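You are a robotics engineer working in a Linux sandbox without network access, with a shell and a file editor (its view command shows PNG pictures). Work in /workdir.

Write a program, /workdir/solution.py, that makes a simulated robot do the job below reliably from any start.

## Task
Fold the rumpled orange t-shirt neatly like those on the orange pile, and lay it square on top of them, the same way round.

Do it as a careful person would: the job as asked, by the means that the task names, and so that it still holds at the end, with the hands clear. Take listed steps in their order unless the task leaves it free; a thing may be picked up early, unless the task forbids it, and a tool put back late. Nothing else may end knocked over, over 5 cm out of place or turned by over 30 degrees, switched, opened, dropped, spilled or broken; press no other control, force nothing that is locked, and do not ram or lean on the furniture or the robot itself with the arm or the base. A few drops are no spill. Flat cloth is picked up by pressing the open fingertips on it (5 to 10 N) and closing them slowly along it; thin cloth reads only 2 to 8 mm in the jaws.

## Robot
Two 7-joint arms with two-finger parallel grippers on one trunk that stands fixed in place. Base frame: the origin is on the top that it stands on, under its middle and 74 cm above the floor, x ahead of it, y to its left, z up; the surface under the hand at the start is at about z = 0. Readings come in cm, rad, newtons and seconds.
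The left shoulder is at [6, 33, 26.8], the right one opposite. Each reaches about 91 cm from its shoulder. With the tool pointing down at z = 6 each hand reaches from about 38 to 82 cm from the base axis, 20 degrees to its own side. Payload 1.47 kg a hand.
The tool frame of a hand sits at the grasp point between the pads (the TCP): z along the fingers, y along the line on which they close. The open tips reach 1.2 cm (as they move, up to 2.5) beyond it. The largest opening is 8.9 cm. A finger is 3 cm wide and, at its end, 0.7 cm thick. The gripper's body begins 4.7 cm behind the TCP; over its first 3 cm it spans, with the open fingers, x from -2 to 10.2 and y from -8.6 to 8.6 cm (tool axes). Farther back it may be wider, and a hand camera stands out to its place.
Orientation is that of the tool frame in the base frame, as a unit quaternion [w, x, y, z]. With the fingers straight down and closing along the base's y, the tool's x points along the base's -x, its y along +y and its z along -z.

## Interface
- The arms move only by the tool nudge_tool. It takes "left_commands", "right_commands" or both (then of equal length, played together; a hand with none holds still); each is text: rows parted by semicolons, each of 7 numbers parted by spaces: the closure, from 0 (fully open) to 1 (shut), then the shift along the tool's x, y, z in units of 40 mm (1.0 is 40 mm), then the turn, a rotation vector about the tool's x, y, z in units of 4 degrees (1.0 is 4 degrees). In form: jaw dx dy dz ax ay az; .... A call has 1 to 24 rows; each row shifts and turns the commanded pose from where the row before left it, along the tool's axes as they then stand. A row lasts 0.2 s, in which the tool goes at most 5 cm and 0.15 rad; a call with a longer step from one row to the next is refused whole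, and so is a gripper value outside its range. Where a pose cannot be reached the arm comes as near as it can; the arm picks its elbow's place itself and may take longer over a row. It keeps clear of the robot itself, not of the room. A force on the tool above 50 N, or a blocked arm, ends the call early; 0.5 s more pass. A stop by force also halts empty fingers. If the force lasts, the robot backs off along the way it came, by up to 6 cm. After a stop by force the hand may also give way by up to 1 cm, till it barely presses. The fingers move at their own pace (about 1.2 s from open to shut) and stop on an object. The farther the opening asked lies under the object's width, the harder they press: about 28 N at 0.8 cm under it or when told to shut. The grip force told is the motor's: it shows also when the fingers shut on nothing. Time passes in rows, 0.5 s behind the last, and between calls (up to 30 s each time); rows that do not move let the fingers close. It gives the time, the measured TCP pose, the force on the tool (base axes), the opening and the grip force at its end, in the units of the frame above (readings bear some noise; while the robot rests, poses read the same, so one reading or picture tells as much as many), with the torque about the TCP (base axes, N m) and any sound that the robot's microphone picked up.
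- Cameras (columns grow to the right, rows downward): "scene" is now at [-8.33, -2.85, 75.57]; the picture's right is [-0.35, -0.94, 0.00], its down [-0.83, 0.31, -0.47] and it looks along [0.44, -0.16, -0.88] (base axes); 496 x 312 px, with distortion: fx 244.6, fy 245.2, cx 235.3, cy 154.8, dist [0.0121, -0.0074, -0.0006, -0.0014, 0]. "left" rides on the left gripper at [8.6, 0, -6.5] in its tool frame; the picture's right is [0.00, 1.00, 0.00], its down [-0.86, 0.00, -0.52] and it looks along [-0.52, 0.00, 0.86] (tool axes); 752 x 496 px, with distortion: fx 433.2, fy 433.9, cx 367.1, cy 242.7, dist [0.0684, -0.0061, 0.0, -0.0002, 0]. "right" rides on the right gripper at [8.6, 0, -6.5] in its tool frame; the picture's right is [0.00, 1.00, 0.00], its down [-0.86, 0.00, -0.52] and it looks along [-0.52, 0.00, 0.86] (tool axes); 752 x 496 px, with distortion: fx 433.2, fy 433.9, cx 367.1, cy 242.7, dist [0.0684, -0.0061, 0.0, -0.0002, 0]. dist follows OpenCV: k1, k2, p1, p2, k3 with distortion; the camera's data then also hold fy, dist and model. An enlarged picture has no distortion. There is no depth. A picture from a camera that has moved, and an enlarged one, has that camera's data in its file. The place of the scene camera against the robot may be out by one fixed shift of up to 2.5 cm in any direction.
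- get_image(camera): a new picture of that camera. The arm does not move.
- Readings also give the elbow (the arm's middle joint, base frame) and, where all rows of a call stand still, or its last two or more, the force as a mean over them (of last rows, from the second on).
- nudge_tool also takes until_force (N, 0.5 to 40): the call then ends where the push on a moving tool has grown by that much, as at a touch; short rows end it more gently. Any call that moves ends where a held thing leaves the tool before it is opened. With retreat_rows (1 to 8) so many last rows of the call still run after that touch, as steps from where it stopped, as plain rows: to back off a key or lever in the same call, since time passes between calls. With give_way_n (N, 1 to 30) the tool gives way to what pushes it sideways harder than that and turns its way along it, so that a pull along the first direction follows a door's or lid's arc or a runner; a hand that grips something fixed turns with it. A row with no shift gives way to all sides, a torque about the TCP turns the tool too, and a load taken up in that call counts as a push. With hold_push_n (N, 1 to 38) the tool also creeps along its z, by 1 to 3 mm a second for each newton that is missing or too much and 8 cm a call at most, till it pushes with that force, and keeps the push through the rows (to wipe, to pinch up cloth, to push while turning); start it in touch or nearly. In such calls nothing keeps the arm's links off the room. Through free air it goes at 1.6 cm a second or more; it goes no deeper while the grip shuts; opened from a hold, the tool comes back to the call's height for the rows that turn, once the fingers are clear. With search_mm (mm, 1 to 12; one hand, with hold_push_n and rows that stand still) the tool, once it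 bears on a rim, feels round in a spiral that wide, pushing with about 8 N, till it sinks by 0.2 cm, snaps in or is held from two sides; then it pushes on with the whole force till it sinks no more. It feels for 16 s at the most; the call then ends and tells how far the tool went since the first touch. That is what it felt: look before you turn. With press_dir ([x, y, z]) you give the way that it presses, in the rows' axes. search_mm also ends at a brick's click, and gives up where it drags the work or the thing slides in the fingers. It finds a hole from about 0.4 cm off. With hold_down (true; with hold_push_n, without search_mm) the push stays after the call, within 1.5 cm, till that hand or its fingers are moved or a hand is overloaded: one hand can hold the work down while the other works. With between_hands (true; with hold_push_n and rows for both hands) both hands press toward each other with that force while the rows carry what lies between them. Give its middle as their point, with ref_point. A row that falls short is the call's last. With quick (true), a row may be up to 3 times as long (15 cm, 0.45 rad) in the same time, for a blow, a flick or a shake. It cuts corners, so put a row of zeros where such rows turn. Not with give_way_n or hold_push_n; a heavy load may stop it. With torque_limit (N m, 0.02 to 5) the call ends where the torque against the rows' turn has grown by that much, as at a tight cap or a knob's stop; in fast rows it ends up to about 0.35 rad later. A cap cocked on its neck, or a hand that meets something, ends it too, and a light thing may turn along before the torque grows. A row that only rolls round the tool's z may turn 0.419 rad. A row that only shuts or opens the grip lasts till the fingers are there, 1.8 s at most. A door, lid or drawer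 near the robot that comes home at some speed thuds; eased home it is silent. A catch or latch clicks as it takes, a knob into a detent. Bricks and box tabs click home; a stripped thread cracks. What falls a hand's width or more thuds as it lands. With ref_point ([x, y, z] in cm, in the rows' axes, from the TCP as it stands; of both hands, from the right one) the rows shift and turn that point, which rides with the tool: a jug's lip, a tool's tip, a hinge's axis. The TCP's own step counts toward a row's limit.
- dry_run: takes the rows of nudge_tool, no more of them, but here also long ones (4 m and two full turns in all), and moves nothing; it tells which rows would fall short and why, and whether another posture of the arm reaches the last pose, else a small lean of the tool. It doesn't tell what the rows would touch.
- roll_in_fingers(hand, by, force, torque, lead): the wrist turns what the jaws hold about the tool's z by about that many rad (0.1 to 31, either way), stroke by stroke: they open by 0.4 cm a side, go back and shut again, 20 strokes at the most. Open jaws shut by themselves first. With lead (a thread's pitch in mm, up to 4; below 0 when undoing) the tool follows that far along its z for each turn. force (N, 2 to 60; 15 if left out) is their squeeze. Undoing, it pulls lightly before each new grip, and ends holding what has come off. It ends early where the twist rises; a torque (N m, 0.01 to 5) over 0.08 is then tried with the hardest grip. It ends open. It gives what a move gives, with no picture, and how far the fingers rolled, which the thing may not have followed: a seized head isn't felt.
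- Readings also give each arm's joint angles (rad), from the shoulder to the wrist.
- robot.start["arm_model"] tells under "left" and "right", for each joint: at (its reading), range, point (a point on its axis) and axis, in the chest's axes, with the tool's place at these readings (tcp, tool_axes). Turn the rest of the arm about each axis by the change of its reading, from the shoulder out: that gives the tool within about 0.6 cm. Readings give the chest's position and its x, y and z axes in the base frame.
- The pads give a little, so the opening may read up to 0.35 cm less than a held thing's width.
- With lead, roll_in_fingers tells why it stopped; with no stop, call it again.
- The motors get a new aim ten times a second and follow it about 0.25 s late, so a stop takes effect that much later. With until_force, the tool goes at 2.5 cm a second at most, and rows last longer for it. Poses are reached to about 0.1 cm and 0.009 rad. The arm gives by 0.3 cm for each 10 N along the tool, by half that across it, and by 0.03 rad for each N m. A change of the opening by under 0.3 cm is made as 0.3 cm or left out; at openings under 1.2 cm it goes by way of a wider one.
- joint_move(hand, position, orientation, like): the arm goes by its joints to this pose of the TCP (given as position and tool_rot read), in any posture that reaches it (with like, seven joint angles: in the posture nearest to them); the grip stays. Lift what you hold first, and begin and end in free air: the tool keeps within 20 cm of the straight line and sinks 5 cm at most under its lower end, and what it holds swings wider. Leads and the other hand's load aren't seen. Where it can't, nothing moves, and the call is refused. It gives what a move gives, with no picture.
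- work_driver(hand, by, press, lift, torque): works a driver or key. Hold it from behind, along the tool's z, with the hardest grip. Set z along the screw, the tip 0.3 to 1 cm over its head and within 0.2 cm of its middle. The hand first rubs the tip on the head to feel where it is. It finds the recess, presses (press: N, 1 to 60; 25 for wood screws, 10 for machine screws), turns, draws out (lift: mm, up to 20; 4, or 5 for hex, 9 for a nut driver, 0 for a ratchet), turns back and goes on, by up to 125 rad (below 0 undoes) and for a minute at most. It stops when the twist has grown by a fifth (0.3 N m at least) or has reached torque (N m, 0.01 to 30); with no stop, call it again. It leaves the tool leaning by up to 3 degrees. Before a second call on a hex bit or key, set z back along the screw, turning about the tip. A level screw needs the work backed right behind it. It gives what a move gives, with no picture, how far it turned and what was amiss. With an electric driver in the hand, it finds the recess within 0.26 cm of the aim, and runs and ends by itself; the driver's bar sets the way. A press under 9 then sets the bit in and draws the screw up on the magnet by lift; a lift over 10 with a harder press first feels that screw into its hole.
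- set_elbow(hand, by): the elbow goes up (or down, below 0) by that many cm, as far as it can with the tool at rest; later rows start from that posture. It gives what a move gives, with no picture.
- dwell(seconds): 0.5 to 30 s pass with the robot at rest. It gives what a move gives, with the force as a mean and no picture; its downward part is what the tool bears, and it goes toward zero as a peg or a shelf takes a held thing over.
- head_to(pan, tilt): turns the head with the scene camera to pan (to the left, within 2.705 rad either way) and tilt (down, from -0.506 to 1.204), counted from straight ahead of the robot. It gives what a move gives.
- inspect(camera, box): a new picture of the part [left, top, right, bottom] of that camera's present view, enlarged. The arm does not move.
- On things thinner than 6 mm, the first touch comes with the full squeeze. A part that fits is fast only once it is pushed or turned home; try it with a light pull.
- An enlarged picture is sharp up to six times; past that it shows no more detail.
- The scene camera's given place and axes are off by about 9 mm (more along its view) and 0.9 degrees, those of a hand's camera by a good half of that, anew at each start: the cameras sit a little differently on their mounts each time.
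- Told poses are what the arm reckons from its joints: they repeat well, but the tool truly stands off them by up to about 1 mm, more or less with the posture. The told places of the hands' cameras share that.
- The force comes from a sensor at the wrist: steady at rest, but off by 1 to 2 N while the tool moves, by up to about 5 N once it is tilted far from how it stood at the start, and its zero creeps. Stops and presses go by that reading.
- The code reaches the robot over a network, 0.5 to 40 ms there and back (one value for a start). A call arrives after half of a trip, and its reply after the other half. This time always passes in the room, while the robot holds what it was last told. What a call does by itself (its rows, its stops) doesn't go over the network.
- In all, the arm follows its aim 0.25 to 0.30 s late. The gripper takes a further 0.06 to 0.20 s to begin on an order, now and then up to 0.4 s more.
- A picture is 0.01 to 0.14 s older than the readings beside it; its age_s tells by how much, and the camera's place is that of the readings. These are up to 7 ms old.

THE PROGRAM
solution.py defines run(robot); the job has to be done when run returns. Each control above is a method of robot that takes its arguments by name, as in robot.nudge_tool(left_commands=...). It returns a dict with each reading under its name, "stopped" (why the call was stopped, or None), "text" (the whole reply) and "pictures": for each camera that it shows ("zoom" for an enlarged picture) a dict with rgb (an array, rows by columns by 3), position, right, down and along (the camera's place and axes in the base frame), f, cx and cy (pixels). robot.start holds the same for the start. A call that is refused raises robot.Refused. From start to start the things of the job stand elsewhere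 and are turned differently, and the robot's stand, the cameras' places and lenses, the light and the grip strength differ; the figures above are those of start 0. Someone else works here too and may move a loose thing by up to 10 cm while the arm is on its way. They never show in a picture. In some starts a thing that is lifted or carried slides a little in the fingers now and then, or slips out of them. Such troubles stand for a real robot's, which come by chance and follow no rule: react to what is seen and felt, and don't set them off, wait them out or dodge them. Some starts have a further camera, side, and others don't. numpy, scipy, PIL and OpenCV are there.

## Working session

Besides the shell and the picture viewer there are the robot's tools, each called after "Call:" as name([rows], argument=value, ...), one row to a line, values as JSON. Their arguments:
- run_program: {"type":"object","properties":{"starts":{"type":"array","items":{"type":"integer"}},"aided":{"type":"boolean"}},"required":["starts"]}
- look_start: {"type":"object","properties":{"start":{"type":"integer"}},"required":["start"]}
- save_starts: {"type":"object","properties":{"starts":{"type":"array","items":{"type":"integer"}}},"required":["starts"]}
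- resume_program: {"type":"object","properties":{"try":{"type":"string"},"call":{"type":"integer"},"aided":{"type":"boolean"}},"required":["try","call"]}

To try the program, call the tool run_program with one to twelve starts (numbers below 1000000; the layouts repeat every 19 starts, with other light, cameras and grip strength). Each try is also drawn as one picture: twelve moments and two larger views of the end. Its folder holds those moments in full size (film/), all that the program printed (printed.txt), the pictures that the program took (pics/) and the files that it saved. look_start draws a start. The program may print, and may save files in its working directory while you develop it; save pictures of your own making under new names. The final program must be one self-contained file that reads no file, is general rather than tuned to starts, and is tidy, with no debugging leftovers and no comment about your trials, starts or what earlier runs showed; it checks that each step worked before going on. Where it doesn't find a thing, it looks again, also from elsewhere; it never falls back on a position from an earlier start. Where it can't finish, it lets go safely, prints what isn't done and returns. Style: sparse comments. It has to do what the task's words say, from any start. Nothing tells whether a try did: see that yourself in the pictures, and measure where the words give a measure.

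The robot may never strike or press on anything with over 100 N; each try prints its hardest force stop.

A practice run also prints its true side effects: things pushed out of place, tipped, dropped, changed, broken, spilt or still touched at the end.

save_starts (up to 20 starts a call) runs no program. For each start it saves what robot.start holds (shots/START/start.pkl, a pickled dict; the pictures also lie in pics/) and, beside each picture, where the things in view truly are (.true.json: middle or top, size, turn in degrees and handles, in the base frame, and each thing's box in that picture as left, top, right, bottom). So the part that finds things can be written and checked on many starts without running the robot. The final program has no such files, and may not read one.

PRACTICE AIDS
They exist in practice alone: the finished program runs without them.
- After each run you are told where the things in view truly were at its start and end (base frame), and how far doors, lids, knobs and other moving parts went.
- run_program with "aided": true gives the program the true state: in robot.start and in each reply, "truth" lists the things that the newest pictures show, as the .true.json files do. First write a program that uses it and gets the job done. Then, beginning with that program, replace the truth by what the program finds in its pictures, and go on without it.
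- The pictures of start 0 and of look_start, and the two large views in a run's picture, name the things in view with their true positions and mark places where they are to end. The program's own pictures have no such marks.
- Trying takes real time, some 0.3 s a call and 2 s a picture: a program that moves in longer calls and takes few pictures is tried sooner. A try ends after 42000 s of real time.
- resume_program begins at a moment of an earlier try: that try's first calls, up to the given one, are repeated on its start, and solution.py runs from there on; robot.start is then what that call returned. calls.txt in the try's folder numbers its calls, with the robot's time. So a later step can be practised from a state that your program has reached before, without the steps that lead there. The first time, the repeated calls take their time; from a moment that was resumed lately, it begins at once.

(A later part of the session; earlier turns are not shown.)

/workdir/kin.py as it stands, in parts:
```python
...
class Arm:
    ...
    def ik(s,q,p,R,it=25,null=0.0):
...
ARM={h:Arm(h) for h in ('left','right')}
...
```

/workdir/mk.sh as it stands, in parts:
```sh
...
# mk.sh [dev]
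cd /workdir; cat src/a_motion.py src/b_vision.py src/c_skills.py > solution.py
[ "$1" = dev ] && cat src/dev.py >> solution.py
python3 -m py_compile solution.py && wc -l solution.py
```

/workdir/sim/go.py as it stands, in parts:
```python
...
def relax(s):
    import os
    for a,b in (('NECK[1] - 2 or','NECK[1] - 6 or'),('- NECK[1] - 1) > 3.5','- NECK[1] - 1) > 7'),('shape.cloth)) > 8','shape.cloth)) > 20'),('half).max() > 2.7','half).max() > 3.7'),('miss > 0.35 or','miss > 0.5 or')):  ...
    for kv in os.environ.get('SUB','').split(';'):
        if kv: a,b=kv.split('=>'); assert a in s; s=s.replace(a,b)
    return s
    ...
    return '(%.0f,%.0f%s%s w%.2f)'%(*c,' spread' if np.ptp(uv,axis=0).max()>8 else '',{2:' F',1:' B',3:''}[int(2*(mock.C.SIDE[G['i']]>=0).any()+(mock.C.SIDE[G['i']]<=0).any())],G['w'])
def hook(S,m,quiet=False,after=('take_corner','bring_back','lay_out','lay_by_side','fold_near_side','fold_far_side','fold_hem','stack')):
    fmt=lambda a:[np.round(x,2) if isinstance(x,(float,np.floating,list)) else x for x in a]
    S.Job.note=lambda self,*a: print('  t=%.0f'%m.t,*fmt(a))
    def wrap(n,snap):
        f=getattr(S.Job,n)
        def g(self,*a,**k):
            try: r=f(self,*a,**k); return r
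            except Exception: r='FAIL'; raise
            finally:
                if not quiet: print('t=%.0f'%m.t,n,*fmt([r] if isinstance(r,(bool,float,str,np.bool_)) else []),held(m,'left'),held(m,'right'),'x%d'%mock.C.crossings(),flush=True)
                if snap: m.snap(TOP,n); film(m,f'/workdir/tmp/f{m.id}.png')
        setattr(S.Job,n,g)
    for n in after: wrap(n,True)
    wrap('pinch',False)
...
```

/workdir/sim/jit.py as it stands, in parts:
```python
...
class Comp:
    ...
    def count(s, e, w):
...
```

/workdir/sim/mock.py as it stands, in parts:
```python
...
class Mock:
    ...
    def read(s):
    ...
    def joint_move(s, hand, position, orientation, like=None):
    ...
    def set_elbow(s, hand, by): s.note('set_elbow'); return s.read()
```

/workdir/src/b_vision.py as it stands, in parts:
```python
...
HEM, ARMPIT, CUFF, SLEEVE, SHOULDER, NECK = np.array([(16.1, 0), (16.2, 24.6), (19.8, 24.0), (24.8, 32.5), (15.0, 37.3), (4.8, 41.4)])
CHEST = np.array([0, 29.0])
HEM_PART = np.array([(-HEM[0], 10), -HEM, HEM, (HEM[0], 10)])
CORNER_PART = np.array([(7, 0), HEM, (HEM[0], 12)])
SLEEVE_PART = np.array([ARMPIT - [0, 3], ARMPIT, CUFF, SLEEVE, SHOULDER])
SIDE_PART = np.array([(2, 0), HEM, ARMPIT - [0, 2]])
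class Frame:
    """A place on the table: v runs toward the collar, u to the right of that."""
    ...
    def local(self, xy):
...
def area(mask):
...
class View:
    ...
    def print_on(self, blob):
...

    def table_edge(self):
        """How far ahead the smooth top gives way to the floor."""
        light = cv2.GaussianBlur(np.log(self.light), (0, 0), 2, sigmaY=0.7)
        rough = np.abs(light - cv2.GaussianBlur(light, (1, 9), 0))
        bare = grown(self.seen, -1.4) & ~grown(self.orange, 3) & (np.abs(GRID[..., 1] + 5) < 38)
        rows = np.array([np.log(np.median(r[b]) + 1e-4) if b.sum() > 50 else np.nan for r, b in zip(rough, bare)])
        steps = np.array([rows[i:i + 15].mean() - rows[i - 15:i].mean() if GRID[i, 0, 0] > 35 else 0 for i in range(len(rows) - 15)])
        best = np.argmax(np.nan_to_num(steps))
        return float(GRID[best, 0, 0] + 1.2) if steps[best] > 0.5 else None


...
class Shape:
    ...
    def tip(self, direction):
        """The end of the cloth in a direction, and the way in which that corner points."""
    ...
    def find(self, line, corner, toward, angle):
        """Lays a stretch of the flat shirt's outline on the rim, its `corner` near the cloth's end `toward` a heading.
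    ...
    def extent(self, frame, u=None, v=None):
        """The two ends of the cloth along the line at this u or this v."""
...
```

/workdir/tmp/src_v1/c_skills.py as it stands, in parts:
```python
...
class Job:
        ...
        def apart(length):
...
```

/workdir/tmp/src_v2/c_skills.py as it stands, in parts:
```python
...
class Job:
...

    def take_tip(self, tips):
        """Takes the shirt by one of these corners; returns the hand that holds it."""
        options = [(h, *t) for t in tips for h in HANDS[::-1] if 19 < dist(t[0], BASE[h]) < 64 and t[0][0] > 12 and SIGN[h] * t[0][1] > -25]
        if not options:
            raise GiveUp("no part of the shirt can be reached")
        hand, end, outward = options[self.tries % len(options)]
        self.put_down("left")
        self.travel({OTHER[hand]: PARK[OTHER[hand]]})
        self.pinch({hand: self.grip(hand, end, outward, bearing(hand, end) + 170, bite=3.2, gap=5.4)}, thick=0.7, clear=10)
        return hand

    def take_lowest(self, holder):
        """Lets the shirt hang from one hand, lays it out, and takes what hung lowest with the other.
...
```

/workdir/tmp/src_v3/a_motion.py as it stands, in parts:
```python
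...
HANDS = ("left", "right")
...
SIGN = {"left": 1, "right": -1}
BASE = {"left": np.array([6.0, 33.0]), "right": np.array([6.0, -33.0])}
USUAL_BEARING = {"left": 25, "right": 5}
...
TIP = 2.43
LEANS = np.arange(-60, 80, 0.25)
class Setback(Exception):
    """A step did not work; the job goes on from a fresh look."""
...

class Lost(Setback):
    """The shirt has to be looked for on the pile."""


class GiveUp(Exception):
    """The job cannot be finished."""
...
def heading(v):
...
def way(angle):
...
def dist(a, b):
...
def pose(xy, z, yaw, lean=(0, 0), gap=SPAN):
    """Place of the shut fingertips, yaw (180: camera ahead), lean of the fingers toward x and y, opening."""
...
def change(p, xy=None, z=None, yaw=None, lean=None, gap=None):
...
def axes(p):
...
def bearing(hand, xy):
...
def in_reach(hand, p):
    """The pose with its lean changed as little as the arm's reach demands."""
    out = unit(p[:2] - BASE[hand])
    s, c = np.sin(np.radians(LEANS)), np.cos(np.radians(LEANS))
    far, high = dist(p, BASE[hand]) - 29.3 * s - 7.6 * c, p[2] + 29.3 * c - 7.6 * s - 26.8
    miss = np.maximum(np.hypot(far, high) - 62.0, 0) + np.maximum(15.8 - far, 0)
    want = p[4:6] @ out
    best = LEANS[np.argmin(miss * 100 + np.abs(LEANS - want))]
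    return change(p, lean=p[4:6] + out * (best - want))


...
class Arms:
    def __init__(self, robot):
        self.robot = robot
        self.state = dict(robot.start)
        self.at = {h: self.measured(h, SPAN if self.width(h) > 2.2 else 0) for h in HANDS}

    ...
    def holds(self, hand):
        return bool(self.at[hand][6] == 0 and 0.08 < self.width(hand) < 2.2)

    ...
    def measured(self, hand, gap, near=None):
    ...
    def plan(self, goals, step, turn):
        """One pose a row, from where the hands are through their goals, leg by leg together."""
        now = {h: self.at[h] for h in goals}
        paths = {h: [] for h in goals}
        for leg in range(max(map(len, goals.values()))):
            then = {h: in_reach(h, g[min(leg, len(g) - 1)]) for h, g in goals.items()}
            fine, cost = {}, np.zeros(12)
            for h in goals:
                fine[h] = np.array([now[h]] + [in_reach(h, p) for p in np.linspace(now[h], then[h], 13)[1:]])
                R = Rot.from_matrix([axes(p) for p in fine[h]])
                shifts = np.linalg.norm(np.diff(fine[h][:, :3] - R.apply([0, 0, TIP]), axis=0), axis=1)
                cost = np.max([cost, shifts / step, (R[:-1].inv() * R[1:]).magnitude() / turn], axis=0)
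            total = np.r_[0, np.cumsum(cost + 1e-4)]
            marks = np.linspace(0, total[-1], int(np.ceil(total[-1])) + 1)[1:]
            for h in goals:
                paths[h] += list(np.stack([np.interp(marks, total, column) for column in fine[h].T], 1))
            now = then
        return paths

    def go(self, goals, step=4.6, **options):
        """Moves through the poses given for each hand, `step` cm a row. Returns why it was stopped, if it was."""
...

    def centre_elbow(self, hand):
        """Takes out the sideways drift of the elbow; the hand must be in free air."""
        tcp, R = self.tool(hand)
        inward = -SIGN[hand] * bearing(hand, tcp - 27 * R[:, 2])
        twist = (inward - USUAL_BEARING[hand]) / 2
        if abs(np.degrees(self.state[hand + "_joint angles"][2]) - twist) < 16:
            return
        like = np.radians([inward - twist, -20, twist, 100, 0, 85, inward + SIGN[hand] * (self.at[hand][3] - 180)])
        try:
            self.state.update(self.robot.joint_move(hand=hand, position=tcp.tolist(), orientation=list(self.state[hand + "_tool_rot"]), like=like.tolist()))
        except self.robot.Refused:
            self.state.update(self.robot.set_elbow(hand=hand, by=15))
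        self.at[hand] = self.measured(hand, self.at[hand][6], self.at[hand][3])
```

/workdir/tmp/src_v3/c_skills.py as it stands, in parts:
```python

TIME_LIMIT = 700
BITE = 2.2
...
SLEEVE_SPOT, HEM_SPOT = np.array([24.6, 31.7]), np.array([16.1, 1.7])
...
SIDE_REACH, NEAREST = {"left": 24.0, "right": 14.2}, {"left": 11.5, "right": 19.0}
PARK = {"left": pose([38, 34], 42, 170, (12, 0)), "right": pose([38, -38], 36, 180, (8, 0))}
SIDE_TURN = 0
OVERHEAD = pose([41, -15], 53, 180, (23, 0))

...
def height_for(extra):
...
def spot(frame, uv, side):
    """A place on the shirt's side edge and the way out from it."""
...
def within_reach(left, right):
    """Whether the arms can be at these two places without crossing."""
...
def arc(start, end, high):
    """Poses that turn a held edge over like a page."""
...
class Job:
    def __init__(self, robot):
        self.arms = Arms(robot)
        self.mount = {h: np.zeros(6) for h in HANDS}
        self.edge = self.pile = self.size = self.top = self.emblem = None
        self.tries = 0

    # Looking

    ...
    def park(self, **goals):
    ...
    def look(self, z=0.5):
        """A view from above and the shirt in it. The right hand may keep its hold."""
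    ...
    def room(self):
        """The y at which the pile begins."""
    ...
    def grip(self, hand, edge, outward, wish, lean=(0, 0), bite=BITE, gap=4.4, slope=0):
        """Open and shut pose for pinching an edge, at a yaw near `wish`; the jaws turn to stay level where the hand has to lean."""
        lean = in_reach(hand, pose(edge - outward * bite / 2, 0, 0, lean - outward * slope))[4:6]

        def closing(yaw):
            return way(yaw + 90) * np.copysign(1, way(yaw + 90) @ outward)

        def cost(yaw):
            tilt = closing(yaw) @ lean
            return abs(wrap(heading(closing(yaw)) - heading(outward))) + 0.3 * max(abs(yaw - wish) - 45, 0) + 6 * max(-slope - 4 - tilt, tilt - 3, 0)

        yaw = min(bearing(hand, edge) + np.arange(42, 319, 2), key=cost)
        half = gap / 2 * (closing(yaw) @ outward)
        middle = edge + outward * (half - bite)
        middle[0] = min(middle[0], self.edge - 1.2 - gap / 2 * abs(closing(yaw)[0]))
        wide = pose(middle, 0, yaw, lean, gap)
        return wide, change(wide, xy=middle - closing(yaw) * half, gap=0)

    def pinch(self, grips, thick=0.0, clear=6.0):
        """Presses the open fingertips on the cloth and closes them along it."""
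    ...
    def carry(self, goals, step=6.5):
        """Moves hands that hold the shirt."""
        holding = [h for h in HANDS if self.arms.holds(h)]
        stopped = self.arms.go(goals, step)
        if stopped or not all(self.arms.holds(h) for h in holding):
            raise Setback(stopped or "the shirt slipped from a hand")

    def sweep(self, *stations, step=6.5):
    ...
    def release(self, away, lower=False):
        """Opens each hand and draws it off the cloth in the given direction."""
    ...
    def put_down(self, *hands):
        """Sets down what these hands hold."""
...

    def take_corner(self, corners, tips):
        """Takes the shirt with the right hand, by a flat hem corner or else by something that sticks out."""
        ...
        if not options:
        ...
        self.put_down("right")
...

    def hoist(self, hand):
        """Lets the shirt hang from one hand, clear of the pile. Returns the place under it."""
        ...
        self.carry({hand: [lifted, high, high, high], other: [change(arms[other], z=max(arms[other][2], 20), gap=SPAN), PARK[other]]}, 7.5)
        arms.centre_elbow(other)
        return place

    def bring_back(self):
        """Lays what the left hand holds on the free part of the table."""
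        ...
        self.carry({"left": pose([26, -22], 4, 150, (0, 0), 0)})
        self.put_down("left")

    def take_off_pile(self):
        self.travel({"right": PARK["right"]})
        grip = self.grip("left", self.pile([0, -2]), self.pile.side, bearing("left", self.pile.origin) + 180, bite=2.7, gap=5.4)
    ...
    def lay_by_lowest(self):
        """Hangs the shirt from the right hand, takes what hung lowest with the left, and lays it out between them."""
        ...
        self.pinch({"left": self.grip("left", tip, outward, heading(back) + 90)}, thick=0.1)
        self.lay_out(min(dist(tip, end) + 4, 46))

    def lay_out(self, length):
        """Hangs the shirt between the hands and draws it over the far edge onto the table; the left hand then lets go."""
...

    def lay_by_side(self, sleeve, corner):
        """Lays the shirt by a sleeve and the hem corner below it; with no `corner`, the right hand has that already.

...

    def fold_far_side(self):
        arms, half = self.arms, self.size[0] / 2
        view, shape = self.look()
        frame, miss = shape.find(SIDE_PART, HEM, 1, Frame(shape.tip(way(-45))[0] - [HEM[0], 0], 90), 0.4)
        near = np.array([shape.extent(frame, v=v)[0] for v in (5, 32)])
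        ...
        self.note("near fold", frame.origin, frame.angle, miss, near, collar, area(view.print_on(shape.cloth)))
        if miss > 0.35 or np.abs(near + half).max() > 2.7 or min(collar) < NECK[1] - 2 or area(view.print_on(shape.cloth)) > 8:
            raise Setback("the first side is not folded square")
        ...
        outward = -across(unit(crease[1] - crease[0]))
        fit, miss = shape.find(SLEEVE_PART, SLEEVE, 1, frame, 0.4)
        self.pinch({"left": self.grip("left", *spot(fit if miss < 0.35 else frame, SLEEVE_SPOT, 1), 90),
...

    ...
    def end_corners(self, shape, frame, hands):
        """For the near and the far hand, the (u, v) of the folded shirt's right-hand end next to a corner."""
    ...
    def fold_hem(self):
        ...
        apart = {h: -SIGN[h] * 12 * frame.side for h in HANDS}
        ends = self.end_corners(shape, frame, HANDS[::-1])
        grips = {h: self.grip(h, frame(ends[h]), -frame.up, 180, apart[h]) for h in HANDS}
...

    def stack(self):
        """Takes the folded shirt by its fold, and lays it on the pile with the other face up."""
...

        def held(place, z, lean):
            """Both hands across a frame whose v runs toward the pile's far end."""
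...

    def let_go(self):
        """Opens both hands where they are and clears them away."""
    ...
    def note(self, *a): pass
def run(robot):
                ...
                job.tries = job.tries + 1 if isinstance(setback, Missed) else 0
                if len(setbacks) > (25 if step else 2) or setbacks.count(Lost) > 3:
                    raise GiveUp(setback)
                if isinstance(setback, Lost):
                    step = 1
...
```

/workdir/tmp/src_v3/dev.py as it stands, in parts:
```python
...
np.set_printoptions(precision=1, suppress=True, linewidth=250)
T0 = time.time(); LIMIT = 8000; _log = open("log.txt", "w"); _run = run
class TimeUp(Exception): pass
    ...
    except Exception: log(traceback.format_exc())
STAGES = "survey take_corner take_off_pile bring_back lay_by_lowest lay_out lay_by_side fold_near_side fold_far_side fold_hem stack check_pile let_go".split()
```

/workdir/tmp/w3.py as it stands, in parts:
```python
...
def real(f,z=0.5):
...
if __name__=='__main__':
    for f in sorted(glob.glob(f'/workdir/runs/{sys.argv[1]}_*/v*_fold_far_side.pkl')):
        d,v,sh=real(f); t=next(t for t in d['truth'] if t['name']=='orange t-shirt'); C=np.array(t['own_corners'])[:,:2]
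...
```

```bash
cd /workdir; cat sim/kmock.py | head -80; cat lib.py; sed -n 1,200p sim/mock.py | cut -c1-220
```

```text
"""kinematic rehearsal: kmock.py [full] starts"""
import sys,go,mock,numpy as np,cv2
from kin import ARM
class K(mock.Mock):
    def run(s,goal,T):
        s.t+=T
        for h in goal: s.pose[h]=list(goal[h]); s.aim[h]=list(goal[h])
        s.w=dict(s.wc)
    def press(s,h): return 0
    fast=False
    def picture(s,h):
        if s.fast and s.old: return s.old
        s.old=super().picture(h); return s.old
    old=None
def go_one(start,full=False,verbose=False,patch=None):
    S=go.load(); exec(open('/workdir/src/reh.py').read(),S.__dict__); S.LIFT[0]=0; S.FULL=full
    m=K(start,heap=0,err=0); S.mounting_errors=lambda shots:{h:np.zeros(6) for h in S.HANDS}
    def survey(j):
        j.edge=m.E; j.pile=S.Frame(m.pile['centre'][:2],m.pile['yaw']+90); j.size=np.array([18.4,22.3]); j.top=6.2; m.fast=True
        j.park(left=S.camera_over(j.pile.origin+[16,3],50,175),right=S.OVERHEAD)
    S.Job.survey=survey; S.Job.measure_pile=lambda j,v:None
    class V:
        def __init__(s,*a): pass
        def shows_print(s,p): return False
    S.View=V
    m.stage=''; note=m.note; m.note=lambda *a: note(*a,m.stage)
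    for n in 'take_tip take_lowest lay_out lay_by_side fold_near_side fold_far_side fold_hem stack'.split():
        def w(f,n):
            def g(*a,**k):
                b,m.stage=m.stage,n; r=f(*a,**k); m.stage=b; return r
            return g
        setattr(S.Job,n,w(getattr(S.Job,n),n))
    if verbose:
        nt=m.nudge_tool
        def nudge(**k):
            o=nt(**k); print(m.stage,'t=%.1f'%m.t,*[f"{h[0]}{np.array(o[h+'_position'])} q{np.array(o[h+'_joint angles'])}" for h in S.HANDS]); return o
        m.nudge_tool=nudge
    if patch: patch(S,m)
    print('==',start,m.E,m.pile['centre'][:2],m.pile['yaw']); S.rehearse(m); return m
if __name__=='__main__':
    a=sys.argv[1:]
    for s in [int(x) for x in a if x.isdigit()] or range(19): go_one(s,'full' in a,'v' in a)
import pickle,glob,sys,numpy as np,cv2
np.set_printoptions(precision=2,suppress=True,linewidth=220)
src=''.join(open(f'/workdir/src/{n}.py').read() for n in ('a_motion','b_vision','c_skills'))
exec(compile(src,'sol','exec'))
class FakeArms(Arms):
    def __init__(s,state): s.state=state
def loadv(f,z=0.5,pile=True,mount=False):
    d=pickle.load(open(f,'rb')); a=FakeArms(d['state']); scr=a.fingers(d.get('hand','right')); j=d.get('job')
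    if pile and j and j.get('pile') is not None: scr.append(block(Frame(*j['pile']),j['size']/2+1.3,j['top']+0.3))
    pic=remounted(d['pic'],j['mount'][d['hand']]) if mount else d['pic']
    return d,View(pic,z,scr)
import sys, os, json, glob, pickle, time
sys.path[:0] = ['/workdir', '/workdir/sim']
import numpy as np, cv2
from scipy.spatial.transform import Rotation as Rot
import cloth as C, draw as D
from kin import ARM, gap
A = C.A; H = ('left', 'right')
EDGE = {14: 47.5, 12: 52.5, 18: 52.5, 0: 57.5, 1: 57.5, 3: 57.5, 9: 57.5, 16: 57.5}
CABLE = {**dict.fromkeys((1, 9, 16), -51), **dict.fromkeys((0, 2, 7, 12, 17, 18), -56), 3: -61, 14: -61}
class Refused(Exception): pass
def tipoff(g): return np.interp(g, [0, 2.7, 4.5, 6.5, 8.88], [2.43, 2.5, 2.36, 2.0, 1.22])
def fine_points():
    w = np.array([[1, 0, 0], [0, 1, 0], [0, 0, 1], [.34, .33, .33], [.5, .5, 0], [0, .5, .5], [.5, 0, .5]])
    return np.einsum('wk,tkd->twd', w, A.X[C.TRI][..., :3]).reshape(-1, 3)
def make_heap(seed):
    f = f'/workdir/sim/heaps/{seed}.npy'
    if os.path.exists(f): return np.load(f)
    rng = np.random.default_rng(seed); C.setup(500, c=1.25); C.lay_flat([120, 0], rng.uniform(0, 360), rng.choice([-1, 1])); A.PAR[5] = 45
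    for i in range(50): C.advance()
    fr = np.zeros((2, 4, 3)); fr[:, :3] = np.eye(3)
    for k in range(1):
        p = A.X[rng.integers(C.N), :3].copy(); m = np.linalg.norm(A.X[:, :3] - p, axis=1) < 1.2
        fr[0, 3] = p; A.FR[:, :, :3] = fr; A.PH[m] = 1; A.PL[m, :3] = A.X[m, :3] - p; A.PK[m] = 0.8; ph = rng.uniform(0, 6.3)
        for g, T in ((np.r_[120, 0, 50 - 20 * k], 1.8), (np.r_[120, 0, 50 - 20 * k], .4), (np.r_[120 + 5 * np.cos(ph), 5 * np.sin(ph), 25], .7), (np.r_[120 - 4 * np.sin(ph), 4 * np.cos(ph), 7], .7)):
            a = fr[0, 3].copy(); n = int(T / .004)
            for i in range(n): fr[0, 3] = a + (g - a) * (i + 1) / n; C.advance(fr)
        A.PH[:] = 0
        for i in range(200): C.advance()
    X = A.X[:, :3].copy(); X[:, :2] -= X[:, :2].mean(0); os.makedirs('/workdir/sim/heaps', exist_ok=True); np.save(f, X)
    return X

class Mock:
    Refused = Refused
    def __init__(s, start, flat=None, heap=None, c=1.25, mut=0.6, muc=0.45, slip=0.0, err=1.0, X=None):
        s.id = start; L = s.L = start % 19; s.rng = rng = np.random.default_rng(start)
        s.start = pickle.load(open(f'/workdir/shots/{L}/start.pkl', 'rb'))
        T = [t for f in glob.glob(f'/workdir/shots/{L}/pics/*.true.json') for t in json.load(open(f))['things']]
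        s.pile = max((t for t in T if t['name'] == 'folded orange t-shirt'), key=lambda t: t['centre'][2])
        at = next((t['centre'][:2] for t in T if t['name'] == 'orange t-shirt'), (24, -12))
        if flat is None and X is None: X = make_heap(start % 60 if heap is None else heap) + [at[0] + (3 if at[0] < 24 else 0), min(at[1], s.pile['centre'][1] - 27), 0.05]
        s.E = EDGE.get(L, 62.5); s.cable = CABLE.get(L, -46); s.slip = slip
        C.setup(s.E, (*s.pile['centre'][:2], s.pile['yaw']), c=c, mut=mut, muc=muc)
        if flat is not None: C.lay_flat(*flat)
        else: A.X[:, :3] = X; A.V[:] = 0; A.PH[:] = 0; A.NC[1] += 3
        for i in range(120): C.advance()
        s.q = {h: np.array(s.start[h + '_joint angles']) for h in H}; s.w = {h: 8.88 for h in H}; s.wc = dict(s.w); s.t = 0
        s.pose = {h: list(ARM[h].fk(s.q[h])[:2]) for h in H}; s.aim = {h: list(s.pose[h]) for h in H}
        s.grip = {h: None for h in H}; s.F = {h: np.zeros(3) for h in H}; s.still = 0; s.awake = 0; s.film = []; s.notes = []; s.lost = None
        s.err = {h: (rng.normal(size=3) * 0.28 * err, Rot.from_rotvec(rng.normal(size=3) * 0.29 * err, degrees=True).as_matrix()) for h in H}
        s.things = D.table(s.E, 60)
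        a = np.radians(s.pile['yaw'] - 90); R = Rot.from_euler('z', a).as_matrix(); pc = np.r_[s.pile['centre'][:2], 0]
        for k in range(3):
            o = pc + np.r_[rng.normal(size=2) * 0.5 * (k < 2), 1.05 + 2.05 * k]
            s.things.append((*D.box(o, (11.4, 9.4, 1.0), R), D.ORANGE * 0.7))
        P, Tq = D.quadgrid((-11.45, -9.45, 6.2), (22.9, 0, 0), (0, 18.9, 0), 2, 2)
        s.things.append((P @ R.T + pc, Tq, ('print', np.c_[P[:, 1], 30 - P[:, 0]])))
        s.things += [(*D.box((15, s.cable - 12, 11), (14, 8, 11)), (40, 60, 110)), (*D.box((40, s.cable - 10, 0.4), (0.4, 10, 0.4)), (40, 160, 70)), (*D.box((0, 0, 30), (4, 4, 30)), (170, 170, 175))]
        s.lens = s.start['pictures']; s.start = {**s.start, **s.read()}; s.start['pictures'] = {h: s.picture(h) for h in H}
    def note(s, *a):
        m = ' '.join(str(x) for x in a)
        if not s.notes or not any(n[1][:14] == m[:14] and s.t - n[0] < 3 for n in s.notes): s.notes.append((s.t, m)); print('   ! t=%.1f' % s.t, m)
    def floor(s, p):
        a = np.radians(s.pile['yaw'] - 90); d = p[:2] - s.pile['centre'][:2]
        return 6.2 if abs(d @ [np.cos(a), np.sin(a)]) < 11.45 and abs(d @ [-np.sin(a), np.cos(a)]) < 9.45 else 0 if p[0] < s.E else -74
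    def tips(s, h):
        p, R = s.pose[h]; g = s.w[h]
        return np.array([p + R @ [x, y * (g / 2 + 0.35), tipoff(g)] for x in (-.9, .9) for y in (-1, 1)])
    def press(s, h):
        if s.pose[h][0][2] > 14: return 0
        f = 0
        for t in s.tips(h):
            base = s.floor(t)
            if t[2] - base < 3:
                n = (np.linalg.norm(A.X[:, :2] - t[:2], axis=1) < 1.5).sum() / 3.2
                f = max(f, (base + 0.1 * n - t[2]) * 25)
        return f
    def read(s):
        o = {'stopped': None, 'text': '', 't': round(s.t, 2), 'pictures': {}}
        for h in H:
            x, R, P, _ = ARM[h].fk(s.q[h]); q = Rot.from_matrix(R).as_quat()
            o.update({h + '_position': list(x.round(2)), h + '_tool_rot': [q[3], *q[:3]], h + '_wrist_force': [round(float(v), 1) for v in s.F[h] + [0, 0, s.press(h)]], h + '_gripper_width': round(float(s.w[h]), 2),
                      h + '_joint angles': list(s.q[h]), h + '_elbow': list(P[3].round(1))})
        return o
    def capture(s, j, h):
        p, R = s.pose[h]; g = s.w[h]; tz = s.tips(h)[:, 2].min(); X = A.X[:, :3]
        if g < 1.5: return
        q = (X - p) @ R; near = (abs(q[:, 0]) < 1.85) & (abs(q[:, 1]) < g / 2 + 0.6) & (A.PH == 0) & (q[:, 2] > -4.5)
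        base = s.floor(p + R[:, 2] * 2.4)
        if near.any() and tz - base < 2.5:
            rank = (X[near, 2][:, None] > X[near, 2]).mean(1) * near.sum() * 2.2 / (3.7 * (np.ptp(q[near, 1]) + 1.4))
            near[np.flatnonzero(near)[base + 0.12 * rank + 0.42 < tz]] = False
        else: near &= q[:, 2] < tipoff(g) + 0.2
        if near.sum() < 1: return
        i = np.flatnonzero(near); u = np.clip(q[i, 1], -g / 2, g / 2); ua, ub = u.min(), u.max(); l = max(ub - ua, 0.3)
        layers = max(2, len(i) * 2.2 / (min(3.7, np.ptp(q[i, 0]) + 1.4) * (l + 1.4)))
        s.grip[h] = dict(i=i, q=q[i], u=u, m=(ua + ub) / 2, l=l, g0=g, w=0.085 * layers * (2 if l > 1.5 else 1.3), up=np.clip(X[i, 2] - max(base, tz - 0.5), 0, 3), air=tz - base > 2.5, thick=layers > 2.7, P=X[i].copy(), 
        A.PH[i] = j + 1; A.PK[i] = 0.6; s.mould(h)
    def mould(s, h):
        G = s.grip[h]; g = s.w[h]; l, m, d = G['l'], G['m'], G['u'] - G['m']; k = 1 - (g - G['w']) / (G['g0'] - G['w'] + 1e-6); k = min(max(k, 0), 1)
        if G['thick']:
            p, R = s.pose[h]; A.PL[G['i'], :3] = (G['P'] - p) @ R; return
        f = min(1, max(g - G['w'], 0) / l); y = d * f + (m * np.clip((g - l) / max(G['g0'] - l, 1e-3), 0, 1)) + np.sign(d) * (0.1 + 0.25 * G['up']) * (1 - f)
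        z = G['q'][:, 2] * (1 - k) + k * (2.43 - 0.15 - 0.5 * G['up']) - (l / 2 - abs(d)) * np.sqrt(1 - f * f)
        A.PL[G['i'], :3] = np.c_[G['q'][:, 0], y + (G['q'][:, 1] - G['u']) * (1 - k), z]
    def drop(s, h):
        A.PH[s.grip[h]['i']] = 0; s.grip[h] = None
    def run(s, goal, T):
        """move the aims to goal within T seconds"""
        n = max(1, round(T / 0.02)); a0 = {h: list(s.aim[h]) for h in H}; rv = {h: Rot.from_matrix(goal[h][1] @ a0[h][1].T).as_rotvec() for h in goal}
        for i in range(n):
            s.t += 0.02; fr0 = np.array([np.vstack([s.pose[h][1].T, s.pose[h][0]]) for h in H])
            for j, h in enumerate(H):
                if h in goal: k = (i + 1) / n; s.aim[h] = [a0[h][0] + (goal[h][0] - a0[h][0]) * k, Rot.from_rotvec(rv[h] * k).as_matrix() @ a0[h][1]]
                p, R = s.pose[h]; U, _, V = np.linalg.svd(R + (s.aim[h][1] - R) * 0.17); s.pose[h] = [p + (s.aim[h][0] - p) * 0.17, U @ V]
                G = s.grip[h]; want = max(s.wc[h], G['w'] if G else 0); dw = np.clip(want - s.w[h], -0.148, 0.148); s.w[h] += dw
                if dw < 0 and not G and s.wc[h] < 3.9 and s.w[h] < 7.5 and (s.press(h) > 0 or s.w[h] < 3.9): s.capture(j, h)
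                elif G and dw < 0: s.mould(h)
                elif G and dw > 0 and s.w[h] > G['w'] + 0.5: s.drop(h)
                elif G and s.slip and s.pose[h][0][2] > 12 and s.rng.random() < s.slip * 0.02: s.drop(h); s.lost = h; s.note('SLIP', h)
            if any(s.grip.values()): s.still = 0
            if s.still < 8:
                fr1 = np.array([np.vstack([s.pose[h][1].T, s.pose[h][0]]) for h in H]); A.FR[:, :, :3] = fr0; A.PF[:] = 0; X0 = A.X[:, :3].copy(); s.awake += 0.02
                for k in range(5): C.advance(fr0 + (fr1 - fr0) * (k + 1) / 5)
                for j, h in enumerate(H): s.F[h] += (A.PF[j, :3] / 20 * 0.6 * [3.5, 3.5, 1] - s.F[h]) * 0.2
                s.still = s.still + 1 if np.percentile(np.abs(A.X[:, :3] - X0).max(1), 99) < 0.025 else 0
            else: A.V[:] = 0; s.F = {h: np.zeros(3) for h in H}
            if s.every and round(s.t / 0.02) % round(s.every / 0.02) == 0 and s.still < 8: s.snap()
    every = 0; view = ((85, -45, 55), (33, -2, 10), (0, 0, 1), 620)
    def snap(s, cam=None, tag=''):
        im = D.render(D.camera(*(cam or s.view)), s.things + s.bodies(cut=True))[:, :, ::-1].copy()
        cv2.putText(im, '%.1f %s' % (s.t, tag), (90, 30), 0, 1, (0, 255, 255), 2); s.film.append(im[:, 80:680]); return s.film[-1]
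    def bodies(s, skip=None, cut=False):
        out = []
        for h in H:
            p, R = s.pose[h]; g = s.w[h]
            for y in (-1, 1): out.append((*D.box(p + R @ [0, y * (g / 2 + 0.45), tipoff(g) - 3.2], (1.5, 0.45, 3.2), R), (14, 14, 16)))
            S = ARM[h].spheres(s.q[h], g)
            out += [(*D.ball(b), (225, 225, 228)) for b in (S[:4] if cut else S[:21] if h == skip else S[:-4])]
        return out
    def check(s):
        S = {h: ARM[h].spheres(s.q[h], s.w[h]) for h in H}; g = gap(S['left'], S['right'])
        if g < 1:
            a, b = S['left'], S['right']; i, j = np.unravel_index(np.argmin(np.linalg.norm(a[:, None, :3] - b[None, :, :3], axis=2) - a[:, None, 3] - b[None, :, 3]), (len(a), len(b)))
            s.note('ARMS near         %.1f' % g, i, j, a[i].round(), b[j].round())
        for h in H:
            b = S[h][6:]
            if (b[:-4, 2] - b[:-4, 3])[b[:-4, 0] < s.E].min(initial=9) < 0.5: s.note('TABLE', h)
            g = gap(S[h][21:], S[h][:8])
            if g < 0: s.note('SELF', h, '%.1f' % g)
            g = (np.linalg.norm(b[:, :2], axis=1) - b[:, 3] - 5)[b[:, 2] < 85].min()
            if g < 0: s.note('POST      ', h, '%.1f' % g, s.q[h].round(1), s.pose[h][0].round(), ARM[h].fk(s.q[h])[2][3].round())
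            c = b[(b[:, 1] - b[:, 3] < s.cable - 3) & (b[:, 0] - b[:, 3] < 31) & (b[:, 2] - b[:, 3] < 26)]
            if len(c): s.note('BOXES        ', h, c[0].round())
            e = ARM[h].fk(s.q[h])[2][3]
            if e[1] < -46 and e[0] < 2 and s.t > 1.5: s.note('SIGN            ', e.round(), s.pose[h][0].round(), s.q[h].round(1))
            if any(s.floor(np.r_[c[:2] + d, 0]) > c[2] - c[3] * 0.7 + 0.3 for c in b[15:-4] for d in np.array([[1, 0], [-1, 0], [0, 1], [0, -1]]) * c[3] * 0.7): s.note('PILE', h)
            if s.press(h) > 35: s.note('PRESS', h, '%.0f' % s.press(h))
    def nudge_tool(s, left_commands=None, right_commands=None, quick=False, until_force=None, **kw):
        assert not kw, kw
        rows = {h: np.array([[float(v) for v in r.split()] for r in c.split(';')]) for h, c in zip(H, (left_commands, right_commands)) if c}
        n = {len(v) for v in rows.values()}; assert len(n) == 1; n = n.pop(); assert n <= 24
        k = 3 if quick else 1
        for v in rows.values():
            if np.linalg.norm(v[:, 1:4], axis=1).max() * 4 > 5 * k or np.radians(np.linalg.norm(v[:, 4:], axis=1).max() * 4) > 0.15 * k or v[:, 0].min() < 0 or v[:, 0].max() > 1: raise Refused(str(v))
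        cmd = {h: ARM[h].fk(s.q[h])[:2] for h in rows}; stop = None; s.lost = None; F0 = {h: s.F[h] + [0, 0, s.press(h)] for h in H}
        for i in range(n):
            T = 0.2; tgt = {}; c0 = dict(cmd)
            for h, v in rows.items():
                r = v[i]; p, R = cmd[h]; cmd[h] = (p + R @ r[1:4] * 4, R @ Rot.from_rotvec(r[4:] * 4, degrees=True).as_matrix()); s.wc[h] = 8.88 * (1 - r[0])
                if until_force: T = max(T, np.linalg.norm(r[1:4]) * 4 / 2.5)
            m = round(T / 0.1) if until_force else 1
            for j in range(m):
                for h in rows:
                    q0 = s.q[h]; s.q[h], e, a = ARM[h].ik(q0, c0[h][0] + (cmd[h][0] - c0[h][0]) * (j + 1) / m, cmd[h][1], null=0.04); tgt[h] = ARM[h].fk(s.q[h])[:2]
                    if e > 0.6 or a > 0.05: s.note('SHORT   ', h, '%.1f %.2f' % (e, a), cmd[h][0].round(), s.q[h].round(2))
                    T = max(T, np.abs(q0 - s.q[h]).max() / 2.5)
                s.run(tgt, T / m); s.check()
                if until_force and any(np.linalg.norm(s.F[h] + [0, 0, s.press(h)] - F0[h]) > until_force for h in rows): stop = 'the force on the tool changed by as much as was asked'
                if s.lost: stop = 'the held thing left the tool'
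                if max(np.linalg.norm(f) for f in s.F.values()) > 15: s.note('TUG', {h: s.F[h].round() for h in H})
                if stop: break
            if stop: break
        s.run({}, 0.5)
        return {**s.read(), 'stopped': stop}
    def dwell(s, seconds): s.run({}, seconds); return s.read()
    def picture(s, h):
        p, R = ARM[h].fk(s.q[h])[:2]; old = s.lens[h]; M = np.array([[0, 1, 0], [-.855, 0, -.518], [-.518, 0, .855]]).T
        cam = lambda o, Q: dict(position=p + R @ o, **dict(zip(('right', 'down', 'along'), (R @ Q).T)), f=old['f'], fy=old['fy'], cx=old['cx'], cy=old['cy'], dist=np.zeros(5))
        o = np.array([8.6, 0, -6.5]); e = s.err[h]
        return {**cam(o, M), 'rgb': D.render(cam(o + e[0], e[1] @ M), s.things + s.bodies(h), rng=s.rng)}
    def get_image(s, camera): return {**s.read(), 'pictures': {camera: s.picture(camera)}}
    def keys(s): return A.X[C.KEY, :3].astype(float)
    def score(s):
        P = fine_points(); a = np.radians(s.pile['yaw'] - 90); R = np.array([[np.cos(a), np.sin(a)], [-np.sin(a), np.cos(a)]]); q = (P[:, :2] - s.pile['centre'][:2]) @ R.T
        lo, hi = q.min(0), q.max(0); neck = (s.keys()[4, :2] - s.pile['centre'][:2]) @ R.T; i = np.argmin(np.linalg.norm(C.UV - [0, 30], axis=1) + 9 * (C.SIDE != 1))
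        over = ((np.linalg.norm(A.X[:, :2] - A.X[i, :2], axis=1) < 1.2) & (A.X[:, 2] > A.X[i, 2] + 0.25)).sum()
        edges = np.r_[lo + [11.45, 9.45], hi - [11.45, 9.45]]; rect = cv2.minAreaRect(q.astype(np.float32))
        im = np.zeros((600, 600), np.uint8)
        for t in ((A.X[C.TRI][..., :2] - s.pile['centre'][:2]) @ R.T * 5 + 300).astype(np.int32): cv2.fillConvexPoly(im, t, 1)
        fill = im.sum() / 25 / ((rect[1][0] + .2) * (rect[1][1] + .2)); top = P[:, 2].max() - 6.2
```

```bash
cd /workdir; python3 - <<'EOF'
import re
def sub(path, pairs):
    s=open(path).read()
    for a,b in pairs:
        assert s.count(a)==1,(s.count(a),a)
        s=s.replace(a,b)
    open(path,'w').write(s)
def between(s,a,b):
    i=s.index(a); return s[i:s.index(b,i)]

A='src/a_motion.py'; s=open(A).read()
sub(A,[
('''class Lost(Setback):''','''class Blocked(Setback):
    """An arm was stopped on its way."""


class Lost(Setback):'''),
('''    """The pose with its lean changed as little as the arm's reach demands."""''','''    """The pose with its lean changed as little as the arm's reach demands; the wrist must stay bent."""'''),
('''    miss = np.maximum(np.hypot(far, high) - 62.0, 0) + np.maximum(15.8 - far, 0)
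''','''    span = np.hypot(far, high)
    forearm = np.degrees(np.arccos(np.minimum((span ** 2 + 347) / (70.2 * span), 1)) - np.arctan2(high, far)) + 12.75
    miss = np.maximum(span - 62.0, 0) + np.maximum(15.8 - far, 0) + 0.1 * np.maximum(LEANS + forearm - 75, 0)
'''),
('SPAN if self.width(h) > 2.2 else 0','SPAN if self.width(h) > 3 else 0'),
('0.08 < self.width(hand) < 2.2','0.08 < self.width(hand) < 3'),
(s[s.index('    def centre_elbow'):],'''    def settle(self, hand, goal):
        """Goes by the joints to a pose in free air, if the hand is not there or its elbow has drifted sideways."""
        p = in_reach(hand, goal)
        R = axes(p)
        tcp, (x, y, z, w) = p[:3] - TIP * R[:, 2], Rot.from_matrix(R).as_quat().tolist()
        inward = -SIGN[hand] * bearing(hand, tcp - 27 * R[:, 2])
        twist = (inward - USUAL_BEARING[hand]) / 2
        if abs(np.degrees(self.state[hand + "_joint angles"][2]) - twist) < 16 and np.linalg.norm(self.at[hand][:3] - p[:3]) < 3:
            return
        like = np.radians([inward - twist, -20, twist, 100, 0, 85, inward + SIGN[hand] * (p[3] - 180)])
        try:
            self.state.update(self.robot.joint_move(hand=hand, position=tcp.tolist(), orientation=[w, x, y, z], like=like.tolist()))
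        except self.robot.Refused:
            self.state.update(self.robot.set_elbow(hand=hand, by=15))
        self.at[hand] = self.measured(hand, self.at[hand][6])
'''),
])

B='src/b_vision.py'; s=open(B).read()
sub(B,[(between(s,'    def shows_print','    def table_edge'),''),('CHEST = np.array([0, 29.0])\n','')])

C='src/c_skills.py'; s=open(C).read()
sub(C,[
('TIME_LIMIT = 700','TIME_LIMIT = 900'),
('SIDE_TURN = 0\n',''),
('        self.tries = 0\n\n    # Looking','        self.tries = self.rounds = self.turns = 0\n\n    # Looking'),
('''        for h in goals:
            self.arms.centre_elbow(h)''','''        for h, goal in goals.items():
            self.arms.settle(h, goal)'''),
('arms.centre_elbow(other)','arms.settle(other, PARK[other])'),
('np.arange(42, 319, 2)','np.arange(42, 346, 2)'),
('''        if stopped or not all(self.arms.holds(h) for h in holding):
            raise Setback(stopped or "the shirt slipped from a hand")''','''        if not all(self.arms.holds(h) for h in holding):
            raise Setback("the shirt slipped from a hand")
        if stopped:
            raise Blocked(stopped)'''),
(between(s,'    def take_corner','    def hoist'),'''    def take_tip(self, tips):
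        """Takes the shirt with the right hand, by something that sticks out."""
        tips = [t for t in tips if 15 < dist(t[0], BASE["right"]) < 74 and t[0][0] > 9]
        if not tips:
            raise GiveUp("no part of the shirt can be reached")
        end, outward = tips[self.tries % len(tips)]
        self.put_down("right")
        self.park(left=PARK["left"], right=pose([38, -26], 28, 180))
        lean = (min(3 * (end[0] - 18), 0), 0)
        self.pinch({"right": self.grip("right", end, outward, bearing("right", end) + 160, lean, 3.0, 5.4)}, thick=0.7, clear=10)

'''),
('''        self.put_down("left")

    def take_off_pile''','''        self.put_down("left")
        self.turns = 0

    def take_off_pile'''),
('min(dist(tip, end) + 4, 46)','min(dist(tip, end) + 8, 47)'),
(between(s,'    def lay_by_side','    def fold_far_side'),'''    def shake_out(self, hem):
        """Hangs the shirt by both hem corners, so that its folds fall open, and leaves it in the right hand."""
        self.put_down("right")
        self.pinch({h: self.grip(h, *spot(hem, HEM_SPOT, SIGN[h]), 180) for h in HANDS})
        hang = {h: pose([38, min(self.room() - 22, -12) + SIGN[h] * 14.5], 48, self.arms[h][3], (10, 0), 0) for h in HANDS}
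        self.sweep(hang, hang, hang)
        self.release({"left": way(90)})

    def lay_by_side(self, spots, middle):
        """Turns the shirt over by a sleeve and the hem corner below it, till its middle line is at the x given for each hand."""
        arms, edge = self.arms, self.edge
        wish = heading(spots["left"][0] - (spots["right"][0] if "right" in spots else arms["right"][:2]))
        self.pinch({h: self.grip(h, *s, wish) for h, s in spots.items()})
        self.turns -= 1
        ahead, width = SIDE_REACH["left"] - SIDE_REACH["right"], SLEEVE_SPOT[1] - HEM_SPOT[1]
        y = np.clip(self.room() - 1.5 - NECK[1], -40, -28) + HEM_SPOT[1]

        def hands(left, right):
            return {h: pose([x, y + width * (h == "left")], z, 90, (lean, 0), 0) for h, (x, z, lean) in zip(HANDS, (left, right))}

        hang = hands((edge + 1, 43 + ahead, 20), (edge + 1, 43, 20))
        self.sweep({h: change(arms[h], z=max(arms[h][2], 14)) for h in HANDS}, hands((edge - 14, 40 + ahead, 15), (edge - 10, 40, 15)), hang, hang)
        x = max(edge - 27, 23)
        xs = {h: max(middle[h] - SIDE_REACH[h], NEAREST[h]) for h in HANDS}
        self.sweep(hands((edge + 3, 5 + ahead, 20), (edge + 3, 5, 20)), hands((edge - 3 - ahead, 5, 15), (edge - 5, 3, 15)), hands((x, 12, 20), (x + 4.2, 4, 5)),
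                   hands(*[(xs[h], height_for(xs[h] - middle[h] + SIDE_REACH[h]), -18 * (h == "left")) for h in HANDS]))

    def turn_over(self, spots):
        self.lay_by_side(spots, dict.fromkeys(HANDS, min(self.edge - SLEEVE[0] - 4, 35)))
        self.put_down(*HANDS)

    def change_hold(self, shape):
        """With a corner in the right hand, lays the shirt out again by the best hold that it offers."""
        held, (tip, outward) = self.arms["right"][:2], shape.tip(way(0))
        hem, hem_miss = shape.find(HEM_PART, HEM, 38, 180)
        top, top_miss = shape.find(SLEEVE_PART, SLEEVE, -15, 38)
        self.note("held", hem_miss, top_miss, tip, tip[1] - held[1], self.rounds)
        if hem_miss < 0.27:
            self.shake_out(hem)
            self.lay_by_lowest()
        elif top_miss < 0.31 and within_reach(top(SLEEVE), held):
            self.rounds, self.turns = 0, 7
            self.turn_over({"left": spot(top, SLEEVE_SPOT, 1)})
        elif tip[1] - held[1] > 25 and within_reach(tip, held):
            self.pinch({"left": self.grip("left", tip, outward, 140)}, thick=0.1)
            self.lay_out(44.5)
        else:
            toward = way(75 if self.rounds % 3 == 2 else 0)
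            self.take_tip(sorted(shape.tips(), key=lambda t: -t[0] @ toward))
            self.rounds += 1
            self.lay_by_lowest()

    def far_side(self, shape):
        """Where to take the sleeve and the hem corner on the far side, and whether both lie flat."""
        top, top_miss = shape.find(SLEEVE_PART, SLEEVE, 0, 90)
        low, low_miss = shape.find(CORNER_PART, HEM, -60, 90)
        sleeve, corner = spot(top, SLEEVE_SPOT, 1), spot(low, HEM_SPOT, 1) if low_miss < 0.27 else shape.tip(way(-60))
        self.note("far side", top_miss, low_miss, dist(sleeve[0], corner[0]), self.turns)
        if top_miss < 0.45 and 27 < dist(sleeve[0], corner[0]) < 38:
            return {"left": sleeve, "right": corner}, low_miss < 0.27
        frame = Frame(corner[0], 90)
        self.turns -= 2
        return {"left": spot(frame, np.array([shape.extent(frame, v=30)[1], 30]), 1), "right": corner}, False

    def spread(self):
        """Lays the shirt out by ever better corners, till it lies open and face up. Returns where to take its far side."""
        arms = self.arms
        if arms.holds("left") and not arms.holds("right"):
            self.bring_back()
        if arms.holds("left"):
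            self.release({"left": np.zeros(2)})
        if arms.holds("right"):
            self.lay_by_lowest()
        while True:
            view, shape = self.look()
            if arms.holds("right"):
                self.change_hold(shape)
            elif self.turns > 0 and np.ptp(shape.points[:, 1]) > 38:
                spots, flat = self.far_side(shape)
                self.note("print", area(view.print_on(shape.cloth)))
                if flat and area(view.print_on(shape.cloth)) > 4:
                    return spots
                self.turn_over(spots)
            else:
                self.take_tip(shape.tips())
                self.lay_by_lowest()
            self.tries = 0

    # Folding

    def fold_near_side(self):
        arms, middle = self.arms, {"left": np.clip(self.edge - 27.5, 25, 35), "right": np.clip(self.edge - 27.5, 29, 35)}
        self.lay_by_side(self.spread(), middle)
        crease = self.size[0] / 2 + 0.3
        paths = {}
        for h in HANDS:
            flap = SIDE_REACH[h] - crease
            paths[h] = arc(arms[h], change(arms[h], xy=[middle[h] - crease + flap, arms[h][1]], z=1.3, lean=(-25, 0)), 0.7 * flap)
        self.carry(paths, 4.6)
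        self.release({h: way(0) for h in HANDS})

'''),
('shape.find(SIDE_PART, HEM, 1, Frame(shape.tip(way(-45))[0] - [HEM[0], 0], 90), 0.4)','shape.find(SIDE_PART, HEM, -60, 90)'),
('if miss > 0.35 or np.abs(near','if miss > 0.2 or np.abs(near'),
('shape.cloth)) > 8:','shape.cloth)) > 4:'),
('shape.find(SLEEVE_PART, SLEEVE, 1, frame, 0.4)','shape.find(SLEEVE_PART, SLEEVE, 0, frame.angle)'),
(between(s,'''        ends = self.end_corners(shape, frame, HANDS[::-1])''','    def stack'),'''        grips, turns = {}, {}
        for h, uv in self.end_corners(shape, frame, HANDS[::-1]).items():
            # A hand that has to lean far takes its corner from the side, and turns with it in the fold.
            inside = frame(uv + [0, 2.1])
            lean = in_reach(h, pose(inside, 0, 0, apart[h]))[4:6]
            turns[h] = next((t for t in range(0, 90, 3) if lean @ way(frame.angle + 180 + t) < 2), 90)
            outward = way(frame.angle + 180 + turns[h])
            grips[h] = self.grip(h, inside + BITE * outward, outward, frame.angle + 90 + turns[h], apart[h], gap=5)
        self.pinch(grips, thick=0.25)
        crease = length - self.size[1] - 2.4
        outward = {h: way(frame.angle - turns[h]) for h in HANDS}
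        paths = {}
        for h in HANDS:
            u, v = frame.local(arms[h][:2])
            lean = apart[h] * way(turns[h])[0] - 15 * outward[h]
            end = change(arms[h], xy=frame([u, 2 * crease - v]), z=2.6, yaw=2 * frame.angle + 180 - arms[h][3], lean=lean)
            paths[h] = arc(arms[h], end, 0.7 * (crease - v))
        self.note("hem", turns, *[arms[h] for h in HANDS])
        self.carry(paths, 4.6)
        self.release({h: 0.6 * outward[h] for h in HANDS})

'''),
('''                if len(setbacks) > (25 if step else 2) or setbacks.count(Lost) > 3:
                    raise GiveUp(setback)
''','''                if len(setbacks) > (25 if step else 2) or max(setbacks.count(Lost), setbacks.count(Blocked)) > 3:
                    raise GiveUp(setback)
                if isinstance(setback, Blocked):
                    job.free_arms()
'''),
('''    def let_go(self):''','''    def free_arms(self):
        for h in HANDS:
            self.arms.settle(h, change(self.arms[h], z=max(self.arms[h][2], 20), lean=(0, 0)))

    def let_go(self):'''),
])
sub('src/dev.py',[('LIMIT = 8000','LIMIT = 5400; TIME_LIMIT = 330'),('survey take_corner take_off_pile bring_back lay_by_lowest lay_out lay_by_side','survey take_tip shake_out take_off_pile bring_back lay_by_lowest lay_out lay_by_side')])
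s=open('sim/go.py').read()
s=s.replace("('shape.cloth)) > 8','shape.cloth)) > 20')","('shape.cloth)) > 4','shape.cloth)) > 20')").replace("('miss > 0.35 or','miss > 0.5 or')","('miss > 0.2 or','miss > 0.5 or')").replace("'take_corner',","'take_tip','shake_out',")
open('sim/go.py','w').write(s)
EOF
./mk.sh; grep -n "pull(" src/c_skills.py
cat > tmp/w8.py <<'EOF'
from w3 import *
import kin
for f in ['012_start14/v365','012_start2/v052','012_start2/v131','012_start2/v272','012_start2/v334','012_start7/v125']:
    d,v,sh=real(glob.glob('/workdir/runs/'+f+'_*.pkl')[0])
    print(f,[ '%.2f'%sh.find(HEM_PART,HEM,a,180)[1] for a in (30,38,45,50)], sh.tip(way(38))[0], d['job']['edge'])
# bend formula against the arm model
for h,xy,z,lean in (('right',(30,-36),1.7,(25,0)),('left',(30,-3),1.7,(25,0)),('left',(42,-36),0,(-12,0)),('right',(63,-36),5,(20,0)),('left',(63,-5),15,(20,0)),('left',(42,-10),53,(23,0)),('right',(41,-15),53,(23,0)),('right',(44,-20),50,(30,0)),('left',(35,-3),12,(20,0)),('right',(48,-36),5,(22,0))):
    p=in_reach(h,pose(xy,z,180,lean)); R=axes(p); b=np.radians(-SIGN[h]*bearing(h,xy))
    q,e,a=kin.ARM[h].ik([b,0,0,1.2,0,1.2,b],p[:3]-TIP*R[:,2],R,it=80,null=0.3)
    print(h,xy,z,lean,'->',p[4:6],np.degrees(q).round(),'%.1f'%e)
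EOF
cd tmp; python3 w8.py
```

```text
1014 solution.py
24:def pull(height):
012_start14/v365 ['0.17', '0.49', '0.49', '0.55'] [42.4  1. ] 47.400000000000006
012_start2/v052 ['0.16', '0.16', '0.16', '0.16'] [39.4  3. ] 62.400000000000006
012_start2/v131 ['0.16', '0.16', '0.16', '0.16'] [45.  4.] 62.400000000000006
012_start2/v272 ['0.19', '0.19', '0.19', '0.19'] [44.8  2.4] 62.400000000000006
012_start2/v334 ['0.17', '0.17', '0.17', '0.17'] [41.4  2.4] 62.400000000000006
012_start7/v125 ['0.38', '0.39', '0.39', '0.37'] [37. -9.] 62.2
right (30, -36) 1.7 (25, 0) -> [1.87 2.89] [102. 116. -93. 168.  96. 118. -63.] 0.0
left (30, -3) 1.7 (25, 0) -> [23.96  1.55] [ -14.  102.   95.  140. -115.  117.  118.] 0.0
left (42, -36) 0 (-12, 0) -> [ -1.57 -19.99] [59. 68.  2. 51. 13. 46. 51.] 0.0
right (63, -36) 5 (20, 0) -> [20.03 -0.  ] [ -4.  21.   1. 126.   4.  13.  -6.] 0.0
left (63, -5) 15 (20, 0) -> [20.09 -0.06] [ 36.  32.   2.  87. -18.  46.  48.] 0.0
left (42, -10) 53 (23, 0) -> [29.25 -7.46] [ 56.   7.   5.  64. -22.  87.  57.] 0.0
right (41, -15) 53 (23, 0) -> [23.04  0.02] [ 30. -22.   4.  91. -11.  92.  32.] 0.0
right (44, -20) 50 (30, 0) -> [30.11  0.04] [ 20. -31.   4. 108. -10.  76.  24.] 0.0
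left (35, -3) 12 (20, 0) -> [19.97  0.04] [-28.  45.  97. 132. -72.  70. 106.] 0.0
right (48, -36) 5 (22, 0) -> [15.82  0.44] [  83.  113. -100.  147.  109.  107.  -55.] 0.0
```

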